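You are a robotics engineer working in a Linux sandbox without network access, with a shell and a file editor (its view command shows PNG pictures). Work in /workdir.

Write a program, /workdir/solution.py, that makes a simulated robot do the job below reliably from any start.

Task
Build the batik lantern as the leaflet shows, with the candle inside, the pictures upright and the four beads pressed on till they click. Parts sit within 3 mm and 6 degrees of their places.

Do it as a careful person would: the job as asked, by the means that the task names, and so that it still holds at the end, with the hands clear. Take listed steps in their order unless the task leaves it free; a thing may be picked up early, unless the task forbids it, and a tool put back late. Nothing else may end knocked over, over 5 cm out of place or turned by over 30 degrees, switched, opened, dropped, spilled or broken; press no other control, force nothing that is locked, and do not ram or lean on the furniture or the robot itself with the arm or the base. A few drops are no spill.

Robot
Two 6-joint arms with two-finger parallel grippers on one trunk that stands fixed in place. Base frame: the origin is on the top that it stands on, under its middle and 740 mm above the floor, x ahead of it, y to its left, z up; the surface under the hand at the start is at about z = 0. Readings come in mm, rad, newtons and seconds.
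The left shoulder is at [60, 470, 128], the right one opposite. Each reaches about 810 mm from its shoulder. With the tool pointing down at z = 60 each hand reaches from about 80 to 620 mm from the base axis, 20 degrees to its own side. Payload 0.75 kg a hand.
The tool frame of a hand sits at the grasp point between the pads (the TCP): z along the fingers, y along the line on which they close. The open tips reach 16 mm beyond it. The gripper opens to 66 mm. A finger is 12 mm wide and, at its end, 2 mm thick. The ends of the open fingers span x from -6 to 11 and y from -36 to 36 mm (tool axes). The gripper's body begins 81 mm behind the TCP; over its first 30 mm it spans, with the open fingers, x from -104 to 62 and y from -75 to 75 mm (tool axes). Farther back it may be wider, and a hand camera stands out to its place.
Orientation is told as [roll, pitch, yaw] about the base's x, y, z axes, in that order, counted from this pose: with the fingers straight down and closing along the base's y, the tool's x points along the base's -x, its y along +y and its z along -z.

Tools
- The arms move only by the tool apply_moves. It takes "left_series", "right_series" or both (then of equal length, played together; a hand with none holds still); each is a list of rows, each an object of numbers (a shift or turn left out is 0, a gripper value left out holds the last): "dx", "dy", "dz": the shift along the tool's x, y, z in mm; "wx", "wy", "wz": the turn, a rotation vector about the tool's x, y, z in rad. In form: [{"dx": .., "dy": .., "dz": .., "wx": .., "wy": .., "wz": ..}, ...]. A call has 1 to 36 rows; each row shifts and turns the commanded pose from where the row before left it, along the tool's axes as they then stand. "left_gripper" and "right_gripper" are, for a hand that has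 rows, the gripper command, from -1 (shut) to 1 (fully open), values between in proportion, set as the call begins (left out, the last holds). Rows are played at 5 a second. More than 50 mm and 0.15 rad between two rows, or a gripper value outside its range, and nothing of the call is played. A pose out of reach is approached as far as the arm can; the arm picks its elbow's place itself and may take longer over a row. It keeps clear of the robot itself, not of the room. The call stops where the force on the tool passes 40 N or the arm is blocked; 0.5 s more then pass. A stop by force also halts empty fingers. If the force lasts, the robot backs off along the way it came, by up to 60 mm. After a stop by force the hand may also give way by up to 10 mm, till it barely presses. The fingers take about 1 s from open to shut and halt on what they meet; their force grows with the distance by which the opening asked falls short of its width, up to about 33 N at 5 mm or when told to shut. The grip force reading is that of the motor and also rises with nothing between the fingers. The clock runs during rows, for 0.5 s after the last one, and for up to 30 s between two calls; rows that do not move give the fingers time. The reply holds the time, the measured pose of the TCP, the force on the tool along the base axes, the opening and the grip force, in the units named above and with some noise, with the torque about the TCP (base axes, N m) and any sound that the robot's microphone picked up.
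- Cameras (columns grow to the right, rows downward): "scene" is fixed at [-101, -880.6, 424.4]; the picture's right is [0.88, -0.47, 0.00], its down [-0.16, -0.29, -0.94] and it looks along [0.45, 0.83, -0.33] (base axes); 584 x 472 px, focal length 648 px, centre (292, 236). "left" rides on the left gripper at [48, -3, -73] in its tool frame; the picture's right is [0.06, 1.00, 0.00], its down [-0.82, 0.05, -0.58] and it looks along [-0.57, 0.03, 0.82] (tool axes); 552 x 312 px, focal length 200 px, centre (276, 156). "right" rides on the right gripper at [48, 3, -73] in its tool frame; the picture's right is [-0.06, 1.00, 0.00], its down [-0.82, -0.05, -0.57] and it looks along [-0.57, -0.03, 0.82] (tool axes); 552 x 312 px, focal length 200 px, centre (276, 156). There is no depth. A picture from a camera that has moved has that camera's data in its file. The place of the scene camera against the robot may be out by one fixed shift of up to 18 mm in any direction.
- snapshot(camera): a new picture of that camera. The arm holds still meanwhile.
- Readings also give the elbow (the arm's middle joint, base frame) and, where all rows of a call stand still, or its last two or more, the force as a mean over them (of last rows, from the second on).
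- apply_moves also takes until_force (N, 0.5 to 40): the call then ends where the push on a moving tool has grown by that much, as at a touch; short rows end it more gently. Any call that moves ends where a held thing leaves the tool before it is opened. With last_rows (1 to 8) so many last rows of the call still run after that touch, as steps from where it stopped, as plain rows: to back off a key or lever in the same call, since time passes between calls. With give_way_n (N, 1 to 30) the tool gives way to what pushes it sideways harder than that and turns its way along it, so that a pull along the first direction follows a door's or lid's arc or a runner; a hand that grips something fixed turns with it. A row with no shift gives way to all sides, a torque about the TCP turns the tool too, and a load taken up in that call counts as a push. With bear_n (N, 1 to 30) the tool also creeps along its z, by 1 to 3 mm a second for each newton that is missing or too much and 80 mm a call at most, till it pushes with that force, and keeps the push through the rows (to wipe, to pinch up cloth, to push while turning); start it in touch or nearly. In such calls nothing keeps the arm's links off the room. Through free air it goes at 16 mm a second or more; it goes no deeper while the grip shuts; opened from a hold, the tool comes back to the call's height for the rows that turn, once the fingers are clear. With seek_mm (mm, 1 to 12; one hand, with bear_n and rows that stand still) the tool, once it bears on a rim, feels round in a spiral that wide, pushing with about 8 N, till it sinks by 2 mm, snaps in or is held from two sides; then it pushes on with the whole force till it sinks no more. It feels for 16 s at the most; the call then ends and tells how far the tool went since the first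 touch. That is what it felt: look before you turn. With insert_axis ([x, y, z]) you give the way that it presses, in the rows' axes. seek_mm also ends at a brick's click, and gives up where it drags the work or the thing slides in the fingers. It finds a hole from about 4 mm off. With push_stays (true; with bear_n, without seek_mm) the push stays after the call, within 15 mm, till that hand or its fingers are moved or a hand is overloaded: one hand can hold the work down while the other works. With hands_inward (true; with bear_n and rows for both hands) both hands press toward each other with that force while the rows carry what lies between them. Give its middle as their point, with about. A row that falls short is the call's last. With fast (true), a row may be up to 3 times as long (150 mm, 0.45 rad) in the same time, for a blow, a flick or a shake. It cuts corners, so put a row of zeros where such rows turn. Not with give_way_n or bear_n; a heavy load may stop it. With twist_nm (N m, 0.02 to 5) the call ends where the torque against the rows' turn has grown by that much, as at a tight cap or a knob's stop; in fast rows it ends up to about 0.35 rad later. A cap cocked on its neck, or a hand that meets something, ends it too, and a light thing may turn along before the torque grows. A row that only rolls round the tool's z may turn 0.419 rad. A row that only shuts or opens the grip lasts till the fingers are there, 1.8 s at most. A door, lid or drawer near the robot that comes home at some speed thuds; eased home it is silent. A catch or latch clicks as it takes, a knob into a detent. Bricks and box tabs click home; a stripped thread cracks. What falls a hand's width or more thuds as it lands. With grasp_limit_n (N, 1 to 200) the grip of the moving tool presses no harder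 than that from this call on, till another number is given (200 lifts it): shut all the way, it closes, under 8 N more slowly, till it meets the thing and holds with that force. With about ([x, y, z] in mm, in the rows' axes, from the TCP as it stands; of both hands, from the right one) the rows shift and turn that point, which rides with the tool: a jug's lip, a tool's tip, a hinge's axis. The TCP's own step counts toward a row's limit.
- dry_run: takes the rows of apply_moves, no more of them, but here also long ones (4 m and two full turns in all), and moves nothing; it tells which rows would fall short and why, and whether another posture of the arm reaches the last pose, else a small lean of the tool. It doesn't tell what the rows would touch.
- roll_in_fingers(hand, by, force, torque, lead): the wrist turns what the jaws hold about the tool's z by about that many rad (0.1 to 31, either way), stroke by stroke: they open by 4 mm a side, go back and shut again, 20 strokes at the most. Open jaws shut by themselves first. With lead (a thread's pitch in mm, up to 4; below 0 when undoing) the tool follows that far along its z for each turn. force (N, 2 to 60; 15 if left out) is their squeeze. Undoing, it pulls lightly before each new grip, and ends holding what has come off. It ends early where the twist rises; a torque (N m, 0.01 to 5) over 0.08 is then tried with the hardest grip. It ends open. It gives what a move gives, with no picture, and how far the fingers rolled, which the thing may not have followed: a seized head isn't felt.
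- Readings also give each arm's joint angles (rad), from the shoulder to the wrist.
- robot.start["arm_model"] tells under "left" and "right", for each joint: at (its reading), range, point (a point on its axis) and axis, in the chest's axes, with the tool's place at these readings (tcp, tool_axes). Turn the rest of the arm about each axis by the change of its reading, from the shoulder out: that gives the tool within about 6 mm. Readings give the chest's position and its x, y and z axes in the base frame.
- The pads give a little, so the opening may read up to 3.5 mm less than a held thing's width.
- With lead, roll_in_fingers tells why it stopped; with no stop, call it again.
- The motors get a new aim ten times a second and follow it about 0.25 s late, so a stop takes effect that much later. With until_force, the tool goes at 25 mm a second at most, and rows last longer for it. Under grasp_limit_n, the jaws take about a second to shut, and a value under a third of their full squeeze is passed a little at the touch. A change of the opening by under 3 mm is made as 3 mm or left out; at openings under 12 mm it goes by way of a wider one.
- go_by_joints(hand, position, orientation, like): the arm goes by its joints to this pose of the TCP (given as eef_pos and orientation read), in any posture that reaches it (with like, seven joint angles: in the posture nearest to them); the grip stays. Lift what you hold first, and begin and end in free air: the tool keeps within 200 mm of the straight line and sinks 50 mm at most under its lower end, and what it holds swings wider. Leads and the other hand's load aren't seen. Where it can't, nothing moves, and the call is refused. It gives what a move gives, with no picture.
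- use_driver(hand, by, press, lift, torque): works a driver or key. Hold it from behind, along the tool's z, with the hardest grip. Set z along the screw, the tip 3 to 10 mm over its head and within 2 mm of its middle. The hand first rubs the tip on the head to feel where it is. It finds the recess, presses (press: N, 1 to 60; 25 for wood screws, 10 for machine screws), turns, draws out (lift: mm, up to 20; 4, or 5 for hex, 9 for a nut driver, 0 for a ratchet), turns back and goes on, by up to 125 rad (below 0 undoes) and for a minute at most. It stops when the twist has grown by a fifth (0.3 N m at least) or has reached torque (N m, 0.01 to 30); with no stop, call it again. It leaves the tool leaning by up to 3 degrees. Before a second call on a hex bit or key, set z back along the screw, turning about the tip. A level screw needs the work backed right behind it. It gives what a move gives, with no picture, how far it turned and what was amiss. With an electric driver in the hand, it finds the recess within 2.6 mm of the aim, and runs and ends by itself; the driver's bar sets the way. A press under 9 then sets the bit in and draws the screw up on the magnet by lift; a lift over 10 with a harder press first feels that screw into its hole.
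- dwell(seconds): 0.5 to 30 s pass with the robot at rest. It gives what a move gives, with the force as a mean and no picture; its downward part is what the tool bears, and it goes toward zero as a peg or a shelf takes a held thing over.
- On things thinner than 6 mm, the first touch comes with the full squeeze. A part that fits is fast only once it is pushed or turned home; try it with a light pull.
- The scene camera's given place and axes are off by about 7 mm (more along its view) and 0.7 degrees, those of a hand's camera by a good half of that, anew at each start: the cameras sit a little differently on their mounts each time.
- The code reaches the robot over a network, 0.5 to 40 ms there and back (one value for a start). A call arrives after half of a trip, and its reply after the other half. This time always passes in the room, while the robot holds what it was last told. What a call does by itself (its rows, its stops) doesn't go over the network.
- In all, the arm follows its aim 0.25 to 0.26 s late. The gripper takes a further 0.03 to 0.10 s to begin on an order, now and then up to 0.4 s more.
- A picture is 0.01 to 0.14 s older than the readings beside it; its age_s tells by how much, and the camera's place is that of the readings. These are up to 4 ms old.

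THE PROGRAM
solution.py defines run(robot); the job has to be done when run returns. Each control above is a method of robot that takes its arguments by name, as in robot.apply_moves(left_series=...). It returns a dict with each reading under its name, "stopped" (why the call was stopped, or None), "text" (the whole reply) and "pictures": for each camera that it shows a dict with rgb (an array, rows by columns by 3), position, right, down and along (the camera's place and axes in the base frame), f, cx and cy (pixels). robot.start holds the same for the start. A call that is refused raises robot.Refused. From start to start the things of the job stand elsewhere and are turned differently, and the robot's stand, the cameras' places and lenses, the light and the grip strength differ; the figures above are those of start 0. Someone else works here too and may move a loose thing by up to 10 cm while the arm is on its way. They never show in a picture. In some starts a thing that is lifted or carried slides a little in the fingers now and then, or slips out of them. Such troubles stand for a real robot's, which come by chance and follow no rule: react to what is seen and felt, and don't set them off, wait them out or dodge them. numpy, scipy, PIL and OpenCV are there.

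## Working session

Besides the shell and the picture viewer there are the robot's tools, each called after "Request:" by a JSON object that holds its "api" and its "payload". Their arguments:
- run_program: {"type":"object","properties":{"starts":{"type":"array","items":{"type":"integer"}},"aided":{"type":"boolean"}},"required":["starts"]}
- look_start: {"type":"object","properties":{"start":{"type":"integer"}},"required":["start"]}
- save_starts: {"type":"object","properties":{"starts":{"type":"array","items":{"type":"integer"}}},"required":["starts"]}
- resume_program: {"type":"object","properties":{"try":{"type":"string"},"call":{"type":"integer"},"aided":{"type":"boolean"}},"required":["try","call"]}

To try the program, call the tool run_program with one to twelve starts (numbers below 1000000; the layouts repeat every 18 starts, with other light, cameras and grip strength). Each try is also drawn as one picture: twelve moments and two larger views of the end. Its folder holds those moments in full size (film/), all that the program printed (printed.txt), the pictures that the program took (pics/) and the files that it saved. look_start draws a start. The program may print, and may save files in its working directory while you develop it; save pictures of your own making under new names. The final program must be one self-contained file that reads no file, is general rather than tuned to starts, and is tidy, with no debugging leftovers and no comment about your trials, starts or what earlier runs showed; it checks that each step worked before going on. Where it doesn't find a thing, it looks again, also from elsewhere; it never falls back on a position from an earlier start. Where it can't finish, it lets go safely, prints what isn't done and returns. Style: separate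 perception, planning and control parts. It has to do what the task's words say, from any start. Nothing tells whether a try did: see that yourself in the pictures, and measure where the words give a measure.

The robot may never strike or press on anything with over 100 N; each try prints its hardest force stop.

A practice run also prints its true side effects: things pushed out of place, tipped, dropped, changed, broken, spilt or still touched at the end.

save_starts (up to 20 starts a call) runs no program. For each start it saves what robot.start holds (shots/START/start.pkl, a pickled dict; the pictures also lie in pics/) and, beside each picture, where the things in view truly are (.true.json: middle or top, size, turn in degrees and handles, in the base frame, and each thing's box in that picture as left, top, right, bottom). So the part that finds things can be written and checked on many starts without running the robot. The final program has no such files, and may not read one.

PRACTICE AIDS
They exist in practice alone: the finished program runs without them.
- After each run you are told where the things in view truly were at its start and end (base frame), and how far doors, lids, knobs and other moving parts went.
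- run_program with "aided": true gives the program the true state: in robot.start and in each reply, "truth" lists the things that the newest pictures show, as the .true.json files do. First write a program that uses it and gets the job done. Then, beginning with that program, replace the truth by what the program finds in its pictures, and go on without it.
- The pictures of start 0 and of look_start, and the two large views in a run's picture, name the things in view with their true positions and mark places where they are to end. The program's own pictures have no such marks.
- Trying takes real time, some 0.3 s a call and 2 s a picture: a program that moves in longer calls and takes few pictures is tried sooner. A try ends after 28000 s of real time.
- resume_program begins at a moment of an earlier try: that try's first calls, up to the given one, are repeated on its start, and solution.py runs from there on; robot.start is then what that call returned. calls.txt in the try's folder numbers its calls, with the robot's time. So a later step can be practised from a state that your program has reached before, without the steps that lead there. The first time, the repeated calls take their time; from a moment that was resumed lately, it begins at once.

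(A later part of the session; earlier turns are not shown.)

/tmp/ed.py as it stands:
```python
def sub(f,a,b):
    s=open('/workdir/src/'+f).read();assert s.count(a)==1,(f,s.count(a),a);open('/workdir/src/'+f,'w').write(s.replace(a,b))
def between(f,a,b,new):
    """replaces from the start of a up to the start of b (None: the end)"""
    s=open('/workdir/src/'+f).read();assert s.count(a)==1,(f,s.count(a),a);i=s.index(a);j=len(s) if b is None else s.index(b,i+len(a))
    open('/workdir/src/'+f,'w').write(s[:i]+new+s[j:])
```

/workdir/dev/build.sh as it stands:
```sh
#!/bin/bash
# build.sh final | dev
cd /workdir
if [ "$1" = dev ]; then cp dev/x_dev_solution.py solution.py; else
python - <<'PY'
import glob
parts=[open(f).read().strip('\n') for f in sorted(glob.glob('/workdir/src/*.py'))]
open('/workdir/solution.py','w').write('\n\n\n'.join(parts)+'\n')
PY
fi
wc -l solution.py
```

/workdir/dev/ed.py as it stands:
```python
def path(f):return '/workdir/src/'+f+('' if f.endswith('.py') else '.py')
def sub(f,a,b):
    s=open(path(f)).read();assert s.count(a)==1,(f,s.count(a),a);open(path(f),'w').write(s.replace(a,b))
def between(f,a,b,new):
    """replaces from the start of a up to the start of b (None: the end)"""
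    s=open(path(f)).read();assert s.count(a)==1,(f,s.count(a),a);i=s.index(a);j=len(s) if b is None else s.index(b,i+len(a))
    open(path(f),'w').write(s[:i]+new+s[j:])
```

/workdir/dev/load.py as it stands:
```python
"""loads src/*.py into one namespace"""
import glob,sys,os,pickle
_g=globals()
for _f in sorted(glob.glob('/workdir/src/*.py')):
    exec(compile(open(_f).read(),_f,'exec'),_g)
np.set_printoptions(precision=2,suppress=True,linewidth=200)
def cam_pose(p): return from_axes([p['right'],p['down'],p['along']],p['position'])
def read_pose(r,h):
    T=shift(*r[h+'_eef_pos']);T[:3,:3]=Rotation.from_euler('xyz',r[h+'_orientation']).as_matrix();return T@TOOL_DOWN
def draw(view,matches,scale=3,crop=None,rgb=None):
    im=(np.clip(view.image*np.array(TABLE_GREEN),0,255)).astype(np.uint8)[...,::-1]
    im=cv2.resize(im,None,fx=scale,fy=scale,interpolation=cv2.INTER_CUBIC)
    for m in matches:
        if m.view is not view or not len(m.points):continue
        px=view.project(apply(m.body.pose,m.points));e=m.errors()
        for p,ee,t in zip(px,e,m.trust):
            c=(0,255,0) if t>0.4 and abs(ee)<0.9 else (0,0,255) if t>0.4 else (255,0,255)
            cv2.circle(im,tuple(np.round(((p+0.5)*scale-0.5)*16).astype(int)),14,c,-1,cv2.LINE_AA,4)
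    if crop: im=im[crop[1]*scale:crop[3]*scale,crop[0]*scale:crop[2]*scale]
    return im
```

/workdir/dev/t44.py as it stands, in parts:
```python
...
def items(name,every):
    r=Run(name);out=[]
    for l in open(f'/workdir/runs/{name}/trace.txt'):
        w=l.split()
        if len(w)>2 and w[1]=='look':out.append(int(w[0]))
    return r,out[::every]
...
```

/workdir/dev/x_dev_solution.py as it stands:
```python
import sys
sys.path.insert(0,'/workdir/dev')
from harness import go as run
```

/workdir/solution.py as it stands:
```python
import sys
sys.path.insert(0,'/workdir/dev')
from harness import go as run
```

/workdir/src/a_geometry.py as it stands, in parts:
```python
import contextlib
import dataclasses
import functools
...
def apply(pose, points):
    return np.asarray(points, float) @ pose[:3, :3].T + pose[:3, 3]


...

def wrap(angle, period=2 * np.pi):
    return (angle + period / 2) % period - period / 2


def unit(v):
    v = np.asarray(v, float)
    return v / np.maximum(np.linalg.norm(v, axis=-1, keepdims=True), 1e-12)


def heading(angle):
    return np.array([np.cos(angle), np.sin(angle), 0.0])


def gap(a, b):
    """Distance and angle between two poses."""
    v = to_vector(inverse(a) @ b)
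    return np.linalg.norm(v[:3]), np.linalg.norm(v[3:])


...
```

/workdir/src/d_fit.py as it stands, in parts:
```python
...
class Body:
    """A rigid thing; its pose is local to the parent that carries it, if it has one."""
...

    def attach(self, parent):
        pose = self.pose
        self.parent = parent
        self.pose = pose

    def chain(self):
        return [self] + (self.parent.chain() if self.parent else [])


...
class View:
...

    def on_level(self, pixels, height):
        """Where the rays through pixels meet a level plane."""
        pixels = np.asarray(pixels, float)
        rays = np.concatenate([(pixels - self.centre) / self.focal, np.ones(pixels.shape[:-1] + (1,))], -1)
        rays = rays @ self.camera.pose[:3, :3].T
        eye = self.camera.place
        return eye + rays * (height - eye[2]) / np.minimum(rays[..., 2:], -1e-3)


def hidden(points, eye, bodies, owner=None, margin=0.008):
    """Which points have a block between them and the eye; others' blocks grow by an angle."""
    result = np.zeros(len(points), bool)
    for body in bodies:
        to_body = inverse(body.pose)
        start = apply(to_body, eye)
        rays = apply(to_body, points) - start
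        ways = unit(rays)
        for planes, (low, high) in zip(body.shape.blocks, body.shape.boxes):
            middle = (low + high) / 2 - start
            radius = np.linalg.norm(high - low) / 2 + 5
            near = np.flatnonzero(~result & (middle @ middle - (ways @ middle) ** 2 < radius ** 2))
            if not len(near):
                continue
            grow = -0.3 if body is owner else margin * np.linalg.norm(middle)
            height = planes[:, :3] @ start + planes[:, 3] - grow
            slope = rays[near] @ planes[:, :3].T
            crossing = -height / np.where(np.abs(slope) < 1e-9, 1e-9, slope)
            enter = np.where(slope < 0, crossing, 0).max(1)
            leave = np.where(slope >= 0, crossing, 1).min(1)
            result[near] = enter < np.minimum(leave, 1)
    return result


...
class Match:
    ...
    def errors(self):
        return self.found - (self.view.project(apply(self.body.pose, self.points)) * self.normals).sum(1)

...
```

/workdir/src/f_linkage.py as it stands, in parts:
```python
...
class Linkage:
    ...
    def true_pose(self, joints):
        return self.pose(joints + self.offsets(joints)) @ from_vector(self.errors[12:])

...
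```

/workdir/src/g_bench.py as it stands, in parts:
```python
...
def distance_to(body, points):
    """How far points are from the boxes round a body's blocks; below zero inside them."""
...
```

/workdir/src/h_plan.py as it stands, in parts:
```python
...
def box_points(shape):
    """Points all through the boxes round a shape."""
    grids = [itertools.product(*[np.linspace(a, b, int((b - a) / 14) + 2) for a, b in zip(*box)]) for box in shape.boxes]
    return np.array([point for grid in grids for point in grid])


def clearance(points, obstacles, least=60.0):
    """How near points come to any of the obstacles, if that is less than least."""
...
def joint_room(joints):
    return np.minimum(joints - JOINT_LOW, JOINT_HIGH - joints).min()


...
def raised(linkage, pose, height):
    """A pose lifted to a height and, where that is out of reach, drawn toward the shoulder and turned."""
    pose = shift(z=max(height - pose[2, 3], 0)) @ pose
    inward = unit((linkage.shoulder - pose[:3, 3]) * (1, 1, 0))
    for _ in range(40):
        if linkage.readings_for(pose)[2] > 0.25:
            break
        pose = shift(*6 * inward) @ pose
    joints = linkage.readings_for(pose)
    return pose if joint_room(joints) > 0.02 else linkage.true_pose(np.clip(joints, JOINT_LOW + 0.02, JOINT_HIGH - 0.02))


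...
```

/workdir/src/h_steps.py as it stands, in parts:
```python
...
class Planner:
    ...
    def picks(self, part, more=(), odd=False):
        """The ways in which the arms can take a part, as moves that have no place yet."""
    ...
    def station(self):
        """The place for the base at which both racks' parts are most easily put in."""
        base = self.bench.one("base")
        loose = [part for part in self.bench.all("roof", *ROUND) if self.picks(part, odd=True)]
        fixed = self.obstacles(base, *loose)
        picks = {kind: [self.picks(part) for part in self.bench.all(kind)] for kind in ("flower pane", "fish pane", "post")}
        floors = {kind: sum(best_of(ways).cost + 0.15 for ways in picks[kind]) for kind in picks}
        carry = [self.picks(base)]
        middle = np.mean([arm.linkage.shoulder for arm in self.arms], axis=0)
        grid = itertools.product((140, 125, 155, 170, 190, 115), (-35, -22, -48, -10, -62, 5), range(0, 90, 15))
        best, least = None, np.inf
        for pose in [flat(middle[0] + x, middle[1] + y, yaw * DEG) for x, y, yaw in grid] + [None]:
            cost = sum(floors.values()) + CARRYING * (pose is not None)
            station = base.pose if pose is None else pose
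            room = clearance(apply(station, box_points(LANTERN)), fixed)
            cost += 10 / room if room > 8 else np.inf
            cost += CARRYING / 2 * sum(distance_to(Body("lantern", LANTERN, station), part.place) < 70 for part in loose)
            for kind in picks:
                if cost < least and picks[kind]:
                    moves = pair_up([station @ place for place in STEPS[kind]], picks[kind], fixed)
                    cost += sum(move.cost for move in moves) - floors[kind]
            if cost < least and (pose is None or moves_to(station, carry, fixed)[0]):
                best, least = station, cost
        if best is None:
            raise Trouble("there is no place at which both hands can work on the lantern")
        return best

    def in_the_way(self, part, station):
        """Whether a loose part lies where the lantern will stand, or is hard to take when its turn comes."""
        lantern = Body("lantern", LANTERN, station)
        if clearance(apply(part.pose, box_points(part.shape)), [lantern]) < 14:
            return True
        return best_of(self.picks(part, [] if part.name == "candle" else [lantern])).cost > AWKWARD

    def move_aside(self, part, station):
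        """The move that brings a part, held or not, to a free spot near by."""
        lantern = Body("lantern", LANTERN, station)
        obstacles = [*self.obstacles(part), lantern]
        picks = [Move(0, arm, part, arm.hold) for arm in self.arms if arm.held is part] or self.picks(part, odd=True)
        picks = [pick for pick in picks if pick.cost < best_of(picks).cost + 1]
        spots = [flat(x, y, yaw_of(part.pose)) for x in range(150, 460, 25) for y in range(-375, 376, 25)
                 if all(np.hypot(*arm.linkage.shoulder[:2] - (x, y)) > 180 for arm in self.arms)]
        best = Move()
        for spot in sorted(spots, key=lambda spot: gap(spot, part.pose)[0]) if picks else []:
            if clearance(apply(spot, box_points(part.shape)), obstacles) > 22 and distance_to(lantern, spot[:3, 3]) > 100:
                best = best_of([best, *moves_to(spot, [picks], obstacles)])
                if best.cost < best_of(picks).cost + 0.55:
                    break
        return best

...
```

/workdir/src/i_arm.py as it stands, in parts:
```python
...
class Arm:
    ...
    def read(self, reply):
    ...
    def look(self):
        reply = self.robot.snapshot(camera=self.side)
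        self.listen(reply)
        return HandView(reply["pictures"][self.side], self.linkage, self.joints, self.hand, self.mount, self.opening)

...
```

```bash
cd /workdir && rm -rf src_041 && cp -r src src_041 && dev/build.sh final && awk 'length>120{print FILENAME":"FNR": "length}' src/*.py; python - <<'EOF'
import ast,collections
s=open('/workdir/solution.py').read();t=ast.parse(s)
loads=collections.Counter();defs=[]
for n in ast.walk(t):
    if isinstance(n,ast.Name):
        if isinstance(n.ctx,ast.Load):loads[n.id]+=1
        else:defs.append(n.id)
    elif isinstance(n,ast.Attribute):
        if isinstance(n.ctx,ast.Load):loads[n.attr]+=1
        else:defs.append(n.attr)
    elif isinstance(n,(ast.FunctionDef,ast.ClassDef)):defs.append(n.name)
    elif isinstance(n,ast.arg):defs.append(n.arg)
    elif isinstance(n,ast.alias):defs.append(n.asname or n.name)
print(sorted({d for d in defs if not loads[d]}))
top=collections.Counter()
for n in t.body:
    if isinstance(n,ast.Assign):
        for k in ast.walk(n.targets[0]):
            if isinstance(k,ast.Name):top[k.id]+=1
    elif isinstance(n,(ast.FunctionDef,ast.ClassDef)):top[n.name]+=1
print([k for k,v in top.items() if v>1])
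EOF
cat src/b_shapes.py src/c_parts.py
```

```text
2158 solution.py
src/h_plan.py:33: 121
src/h_plan.py:98: 121
src/h_steps.py:156: 124
src/h_steps.py:167: 121
src/h_steps.py:195: 122
['_', '__bool__', 'attach', 'heading', 'on_level', 'run', 'wrap']
[]

# ======================================================================================
# Perception, part 1: what the parts look like
# ======================================================================================

ANY, TABLE, ORANGE, BURNT, WOOD, END_GRAIN, PLY, RED, YELLOW, CREAM, PINK, BLUE, BLACK, PAPER = range(14)


def rectangle(length, width, radius=0.0, centre=(0.0, 0.0)):
    """Counter-clockwise outline, its corners rounded by radius."""
    points = []
    for k, (i, j) in enumerate([(1, 1), (-1, 1), (-1, -1), (1, -1)]):
        for angle in (k + np.linspace(0, 1, 5 if radius else 1)) * np.pi / 2:
            points.append([i * (length / 2 - radius) + radius * np.cos(angle),
                           j * (width / 2 - radius) + radius * np.sin(angle)])
    return np.array(points) + centre


def circle(radius, centre=(0.0, 0.0), count=24):
    angles = np.arange(count) * 2 * np.pi / count
    return radius * np.c_[np.cos(angles), np.sin(angles)] + centre


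def ring(outline, z):
    return np.c_[outline, np.full(len(outline), float(z))]


class Shape:
    """Edges with the face to their left and right, and convex blocks that hide things."""

    def __init__(self):
        self.rows = []
        self.blocks = []
        self.boxes = np.zeros((0, 2, 3))
        self.glossy_below = -np.inf

    def edge(self, a, b, left, right, left_stuff, right_stuff):
        sharp = left @ right < np.cos(40 * DEG) or left_stuff != right_stuff
        self.rows.append(np.r_[a, b, left, right, left_stuff, right_stuff, sharp])

    def loft(self, rings, side, top=None, bottom=None):
        """Walls through rings that rise; a cap given as None leaves out that rim."""
        rings = np.array(rings)
        after = np.roll(rings, -1, axis=1)
        normals = unit(np.cross(after[1:] - rings[:-1], rings[1:] - after[:-1]))
        sides = np.broadcast_to(side, rings.shape[1])
        for k, stuff in enumerate(sides):
            for i, band in enumerate(normals):
                if np.cross(band[k - 1], band[k]) @ (rings[i + 1, k] - rings[i, k]) > 0:
                    self.edge(rings[i, k], rings[i + 1, k], band[k - 1], band[k], sides[k - 1], stuff)
                if i:
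                    self.edge(rings[i, k], after[i, k], band[k], normals[i - 1, k], stuff, stuff)
            if top is not None:
                self.edge(rings[-1, k], after[-1, k], UP, normals[-1, k], top, stuff)
            if bottom is not None:
                self.edge(rings[0, k], after[0, k], normals[0, k], -UP, stuff, bottom)

    def hole(self, outline, z, top):
        points = ring(outline[::-1], z)
        for a, b in zip(points, np.roll(points, -1, axis=0)):
            self.edge(a, b, UP, unit(np.cross(b - a, UP)), top, ANY)

    def block(self, *rings):
        points = np.vstack(rings)
        self.blocks.append(np.unique(ConvexHull(points).equations.round(5), axis=0))
        self.boxes = np.concatenate([self.boxes, [[points.min(0), points.max(0)]]])

    def slab(self, outline, height, side, top):
        rings = ring(outline, 0), ring(outline, height)
        self.loft(rings, side, top, BURNT)
        self.block(*rings)

    def lathe(self, profile, side, top=None, bottom=None, count=20):
        rings = [ring(circle(radius, count=count), z) for radius, z in profile]
        self.loft(rings, side, top, bottom)
        self.block(*rings)

    def edges(self):
        return np.array(self.rows).reshape(-1, 15)

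    @property
    def top(self):
        return self.boxes[:, 1, 2].max()

    def radius(self):
        """Of a ball round the origin that holds all blocks."""
        return np.linalg.norm(np.abs(self.boxes).max((0, 1)))


# Each part's origin is the middle of its underside.
CORNERS = 42.0 * np.array([(-1, -1), (1, -1), (1, 1), (-1, 1)])
BASE_TOP = 18.0
FLOOR = 6.0
POST_SHOULDER = 116.5
POST_LENGTH = 132.5
PANE_WIDTH = 73.0
PANE_HEIGHT = 104.0
ROOF_PLATE = 6.0
POST_PLACES = [flat(x, 0, z=FLOOR) for x in (-82.5, -27.5, 27.5, 82.5)]
PANE_PLACES = [flat(x, y, z=FLOOR) for x in (-50, 50) for y in (-27, 27)]
SOCKETS = [turn(z=k * np.pi / 2) @ shift(-42, -42, FLOOR) for k in range(4)]
SLOTS = [turn(z=k * np.pi / 2) @ shift(0, -42, BASE_TOP) for k in range(4)]
PAD = np.array([3.8, 0.0, 12.0])
FINGERTIP = np.array([3.8, 0.0, 16.0])


def base_shape():
    shape = Shape()
    shape.slab(rectangle(124, 124, 8), BASE_TOP, BURNT, ORANGE)
    for outline in [circle(19.5, count=32)] + [rectangle(20.5, 20.5, centre=c) for c in CORNERS]:
        shape.hole(outline, BASE_TOP, ORANGE)
    return shape


def roof_shape():
    shape = Shape()
    shape.slab(rectangle(120, 120, 8), ROOF_PLATE, BURNT, ORANGE)
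    for corner in CORNERS:
        shape.hole(circle(4.6, corner, 12), ROOF_PLATE, ORANGE)
    eaves = ring(rectangle(56, 56), 8)
    for a, b in zip(eaves, np.roll(eaves, -1, axis=0)):
        outward = unit(np.cross(b - a, UP))
        shape.edge(a, b, unit(outward + 1.3 * UP), outward, RED, ANY)
    shape.block(eaves, ring(rectangle(16, 16), 24))
    shape.lathe([(8.5, 24), (9.9, 29), (10.1, 38.7), (7, 44)], ANY, YELLOW)
    return shape


def post_shape():
    """A post's grooves open toward its x and its y."""
    shape = Shape()
    half, slit, root = 10, 2.35, 5.1
    outline = np.array([(half, -half), (half, -slit), (root, -slit), (root, slit), (half, slit), (half, half),
                        (slit, half), (slit, root), (-slit, root), (-slit, half), (-half, half), (-half, -half)])
    sides = [WOOD, ANY, ANY, ANY, WOOD, WOOD, ANY, ANY, ANY, WOOD, WOOD, WOOD]
    shape.loft([ring(outline, 12), ring(outline, POST_SHOULDER)], sides, END_GRAIN)
    shape.loft([ring(rectangle(20, 20), 0), ring(rectangle(20, 20), 12)], WOOD, bottom=WOOD)
    shape.block(ring(outline, 0), ring(outline, POST_SHOULDER))
    shape.lathe([(4, POST_SHOULDER), (4, POST_LENGTH - 2.5), (2.5, POST_LENGTH)], ANY, END_GRAIN, count=12)
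    return shape


def pane_shape(cloth):
    shape = Shape()
    outline = rectangle(PANE_WIDTH, 4)
    rings = ring(outline, 0), ring(outline, PANE_HEIGHT)
    shape.loft(rings, [WOOD, BURNT, WOOD, BURNT], BURNT, BURNT)
    shape.block(*rings)
    for side in (1, -1):
        window = np.array([(-side * x, 2 * side, z + PANE_HEIGHT / 2) for x, z in rectangle(55, 86)])
        facing = np.array([0.0, side, 0.0])
        for a, b in zip(window, np.roll(window, -1, axis=0)):
            shape.edge(a, b, facing, facing, cloth, WOOD)
    return shape


def rack_shape(length, width, height):
    shape = Shape()
    shape.slab(rectangle(length, width, 6), height, BURNT, PLY)
    return shape


def candle_shape():
    shape = Shape()
    shape.lathe([(19, 0), (18.25, 29.1)], ANY, CREAM, ANY, 32)
    shape.block(ring(circle(4.5, count=8), 30), ring(circle(4.5, count=8), 40), [(0, 0, 49)])
    return shape


def bead_shape():
    shape = Shape()
    shape.lathe([(8.3, 0), (9.8, 4), (10.05, 11), (8.8, 15), (4.6, 18)], RED, bottom=RED, count=16)
    shape.glossy_below = 5
    return shape


def finger_shape(side):
    """The finger on one side of the shut gripper, in the tool's axes."""
    shape = Shape()
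    mirror = np.array([1, side, 1])
    lines = [((16.6, 19.7, -24), (8.8, 1.7, 16)), ((8.8, -0.1, 16), (-1.2, -0.1, 16)),
             ((-1.2, -0.1, 16), (-23, 5.9, -44))]
    for line in lines:
        a, b = (mirror * line)[::side]
        facing = unit((48, 0, -73) - a)
        shape.edge(a, b, facing, -facing, BLACK, ANY)
    tip = [(x, y, 16) for x in (-1.2, 8.8) for y in (-0.1, 1.7)]
    root = [(x, y, -50) for x in (-25.2, 21.8) for y in (6.5, 31.5)]
    knuckle = [(x, y, z) for x, z in circle(14.5, (17, -55), 12) for y in (6, 33)]
    carriage = [(x, y, -81) for x in (-27, 26) for y in (10, 33)]
    shape.block(mirror * tip, mirror * root)
    shape.block(mirror * knuckle, mirror * carriage)
    return shape


def box_shape(low, high):
    shape = Shape()
    shape.block(list(itertools.product(*zip(low, high))))
    return shape


def foot_shape(*tiers):
    """A round foot, with the radius and height of each tier, is covered by this and its turn by 45 degrees."""
    shape = Shape()
    for (radius, height), sides in itertools.product(tiers, [(2, 0.8), (0.8, 2)]):
        outline = radius * rectangle(*sides)
        shape.block(ring(outline, 0), ring(outline, height))
    return shape


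SHAPES = {
    "base": base_shape(),
    "roof": roof_shape(),
    "post": post_shape(),
    "flower pane": pane_shape(PINK),
    "fish pane": pane_shape(BLUE),
    "post rack": rack_shape(210, 52, 16),
    "pane rack": rack_shape(200, 90, 24),
    "candle": candle_shape(),
    "bead": bead_shape(),
}
FINGERS = {side: finger_shape(side) for side in (1, -1)}
ARM_FOOT = foot_shape((102, 20), (62, 175))
POLE_FOOT = foot_shape((52, 45), (42, 105))
POLE = box_shape((-40, -32, 0), (40, 32, 900))
POLE_POSE = shift(z=70) @ turn(y=-27 * DEG)
```

```bash
cd /workdir/dev && cat > /tmp/e.py <<'EOF'
import sys;sys.path.insert(0,'/workdir/dev')
from ed import *
between('a_geometry','def wrap(','def unit(','')
between('a_geometry','def heading(','def gap(','')
between('d_fit','    def attach(','    def chain(','')
between('d_fit','\n    def on_level(','\n\ndef hidden(','')
sub('a_geometry','import contextlib\n','''"""Builds the batik lantern with two arms.

The hands' cameras survey the table, and the fit of the parts' shapes to these pictures gives both the parts' places
and the arms' own errors. The base is brought to where both hands reach it. Then candle, posts, panes, roof and beads
go in one by one: each is measured in the fingers, lined up by sight, lowered by touch and checked with another look.
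"""
import contextlib
''')
sub('h_plan','''    grids = [itertools.product(*[np.linspace(a, b, int((b - a) / 14) + 2) for a, b in zip(*box)]) for box in shape.boxes]
    return np.array([point for grid in grids for point in grid])
''','''    grids = [[np.linspace(a, b, int((b - a) / 14) + 2) for a, b in zip(*box)] for box in shape.boxes]
    return np.array([point for grid in grids for point in itertools.product(*grid)])
''')
sub('h_plan','''    return pose if joint_room(joints) > 0.02 else linkage.true_pose(np.clip(joints, JOINT_LOW + 0.02, JOINT_HIGH - 0.02))
''','''    if joint_room(joints) > 0.02:
        return pose
    return linkage.true_pose(np.clip(joints, JOINT_LOW + 0.02, JOINT_HIGH - 0.02))
''')
sub('h_steps','''        picks = {kind: [self.picks(part) for part in self.bench.all(kind)] for kind in ("flower pane", "fish pane", "post")}
''','''        picks = {kind: [self.picks(part) for part in self.bench.all(kind)]
                 for kind in ("flower pane", "fish pane", "post")}
''')
sub('h_steps','''            cost += CARRYING / 2 * sum(distance_to(Body("lantern", LANTERN, station), part.place) < 70 for part in loose)
''','''            lantern = Body("lantern", LANTERN, station)
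            cost += CARRYING / 2 * sum(distance_to(lantern, part.place) < 70 for part in loose)
''')
sub('h_steps','''            if clearance(apply(spot, box_points(part.shape)), obstacles) > 22 and distance_to(lantern, spot[:3, 3]) > 100:
''','''            free = clearance(apply(spot, box_points(part.shape)), obstacles) > ROOM
            if free and distance_to(lantern, spot[:3, 3]) > 100:
''')
EOF
python /tmp/e.py; cat >> load.py <<'EOF'
def wrap(angle,period=2*np.pi):return (angle+period/2)%period-period/2
def heading(a):return np.array([np.cos(a),np.sin(a),0.])
def _attach(self,parent):
    pose=self.pose;self.parent=parent;self.pose=pose
Body.attach=_attach
EOF
cd ..; dev/build.sh final; awk 'length>120' solution.py; grep -n "#" solution.py | grep -v "====" | cut -c1-150; python -c "
import solution;print('ok')"; sed -n '/^class View/,/^def hidden/p' solution.py | tail -22; sed -n '/def put_in/,/def put_back/p' solution.py
```

```text
2148 solution.py
28:# Geometry: poses are 4 x 4 matrices, lengths are in mm and angles in rad.
102:# Perception, part 1: what the parts look like
191:# Each part's origin is the middle of its underside.
331:# Perception, part 2: pictures, and the fit of shapes to them
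334:# Mean and spread of log(R/G), log(B/G) and log(G), each taken against the green of the table.
355:MIRROR_RANGE = 170.0    # from nearer, a glossy foot shows what it mirrors instead of its own colour
639:# Perception, part 3: the search for things on the table, by their colours seen from above
651:# Per kind: the range of turns to try, and layers. A layer gives materials, a height,
652:# and outlines between which these materials do and do not show.
722:# Perception, part 4: where the hands truly are
860:# Perception, part 5: the things on the bench
1073:# Perception, part 6: how a held part sits in the fingers
1140:# Planning, part 1: where a hand can be, and its ways
1144:GUARD = (113.0, 22.0, 82.0)    # radius, bottom and top of the drum round its foot that an arm keeps out of
1287:# Planning, part 2: which hand takes what, how, and where the lantern is built
1290:# The leaflet's steps after the base: each kind of part with its places on the base, in order.
1309:    holds: list             # poses of the hand in the part's axes
1310:    turns: int              # by how many equal turns the part maps onto itself
1311:    width: float            # between the fingers
1312:    opening: float          # of the fingers as they come and go
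1313:    above: float            # how far the fingers must rise to be clear of it
1314:    rim: float              # how far above its place it enters
1315:    feet: np.ndarray        # the points of it that have to meet their holes
1316:    pins: float = 0.0       # how much higher than that it has to pass between pins
1317:    lookout: float = 0.0    # how far beside its place the hand takes a look first
1318:    spare: list = ()        # holds that serve where there is no room for the usual ones
1319:    odd: list = ()          # holds that serve only to draw it out of a corner, along the fingers
1320:    thin: bool = False      # it turns in the fingers when a corner of it is pushed
1516:# Control, part 1: one arm
1685:# Control, part 2: looking, taking, putting and pressing
1688:# Places of the left hand (the right one mirrors them), with its yaw and tilt in degrees.
1714:# Where to aim beside a place, along the hand's x and y, in one attempt after the other.
2014:# The job
ok
    def clear(self):
        """For each pixel, 1 where neither the fingers nor another black part of the robot is in the way."""
        columns, rows = np.meshgrid(*[np.arange(0, size, 4) + 1.5 for size in self.size])
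        rays = np.c_[(np.c_[columns.ravel(), rows.ravel()] - self.centre) / self.focal, np.ones(rows.size)]
        covered = hidden(apply(self.camera.pose, 300 * rays), self.camera.place, self.fingers, margin=0.02)
        clear = cv2.resize(1 - covered.reshape(rows.shape).astype(np.float32), tuple(self.size.tolist()))
        return clear * (1 - self.likeness(BLACK) * (self.colour[..., 2] < -0.9))

    def colours_at(self, pixels):
        return cv2.remap(self.colour, np.float32(pixels), None, cv2.INTER_LINEAR)

    def pixels(self, in_camera):
        return self.focal * in_camera[..., :2] / np.maximum(in_camera[..., 2:], 1.0) + self.centre

    def project(self, points):
        return self.pixels(apply(inverse(self.camera.pose), points))

    def inside(self, pixels, margin=0.0):
        return np.all((pixels >= margin) & (pixels <= self.size - 1 - margin), axis=-1)


def hidden(points, eye, bodies, owner=None, margin=0.008):
    def put_in(self, arm, mark, local, rim, pins=0.0):
        """Puts the held part into its place on a standing thing; one that sticks past half way is left to sink."""
        part, handling, aims = arm.held, HANDLING[arm.held.name], list(AIMS)

        def above():
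            return shift(z=rim + pins + APPROACH) @ mark.pose @ local @ arm.hold

        for attempt in range(MOST_TRIES):
            if handling.lookout or attempt == 0:
                self.come(arm, self.planner.lookout(arm, above(), mark) if handling.lookout else above())
            self.look_at(arm, mark, WIDE, self.look_at_seat(arm, SLID_AND_TURNED))
            if handling.thin and askew(arm.seat):
                self.regrip(arm)
                continue
            if handling.lookout:
                arm.slide(above())
            aim = local @ shift(*(arm.hold[:3, :2] @ aims[0]) * (1, 1, 0))
            height = self.try_place(arm, mark, aim, rim, pins)
            if height is not None:
                if height < max(SEATED, rim / 2):
                    return self.let_go(arm, mark, local)
                if offset(part, mark.pose @ aim)[0] < STRAYED:
                    aims = aims[1:] + aims[:1]
                if part.name == "bead":
                    arm.seat.pose = shift(z=np.clip(rim - height, -4, 4)) @ arm.seat.pose
            rise = (mark.pose @ local)[2, 3] + rim + pins + 20 - part.place[2]
            arm.slide(shift(z=rise) @ arm.pose, step=8, free_below=TOUCHING)
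            self.check_grip(arm)
        raise Trouble(f"the {part.name} did not go into its place")

    def put_back(self, arm):
```

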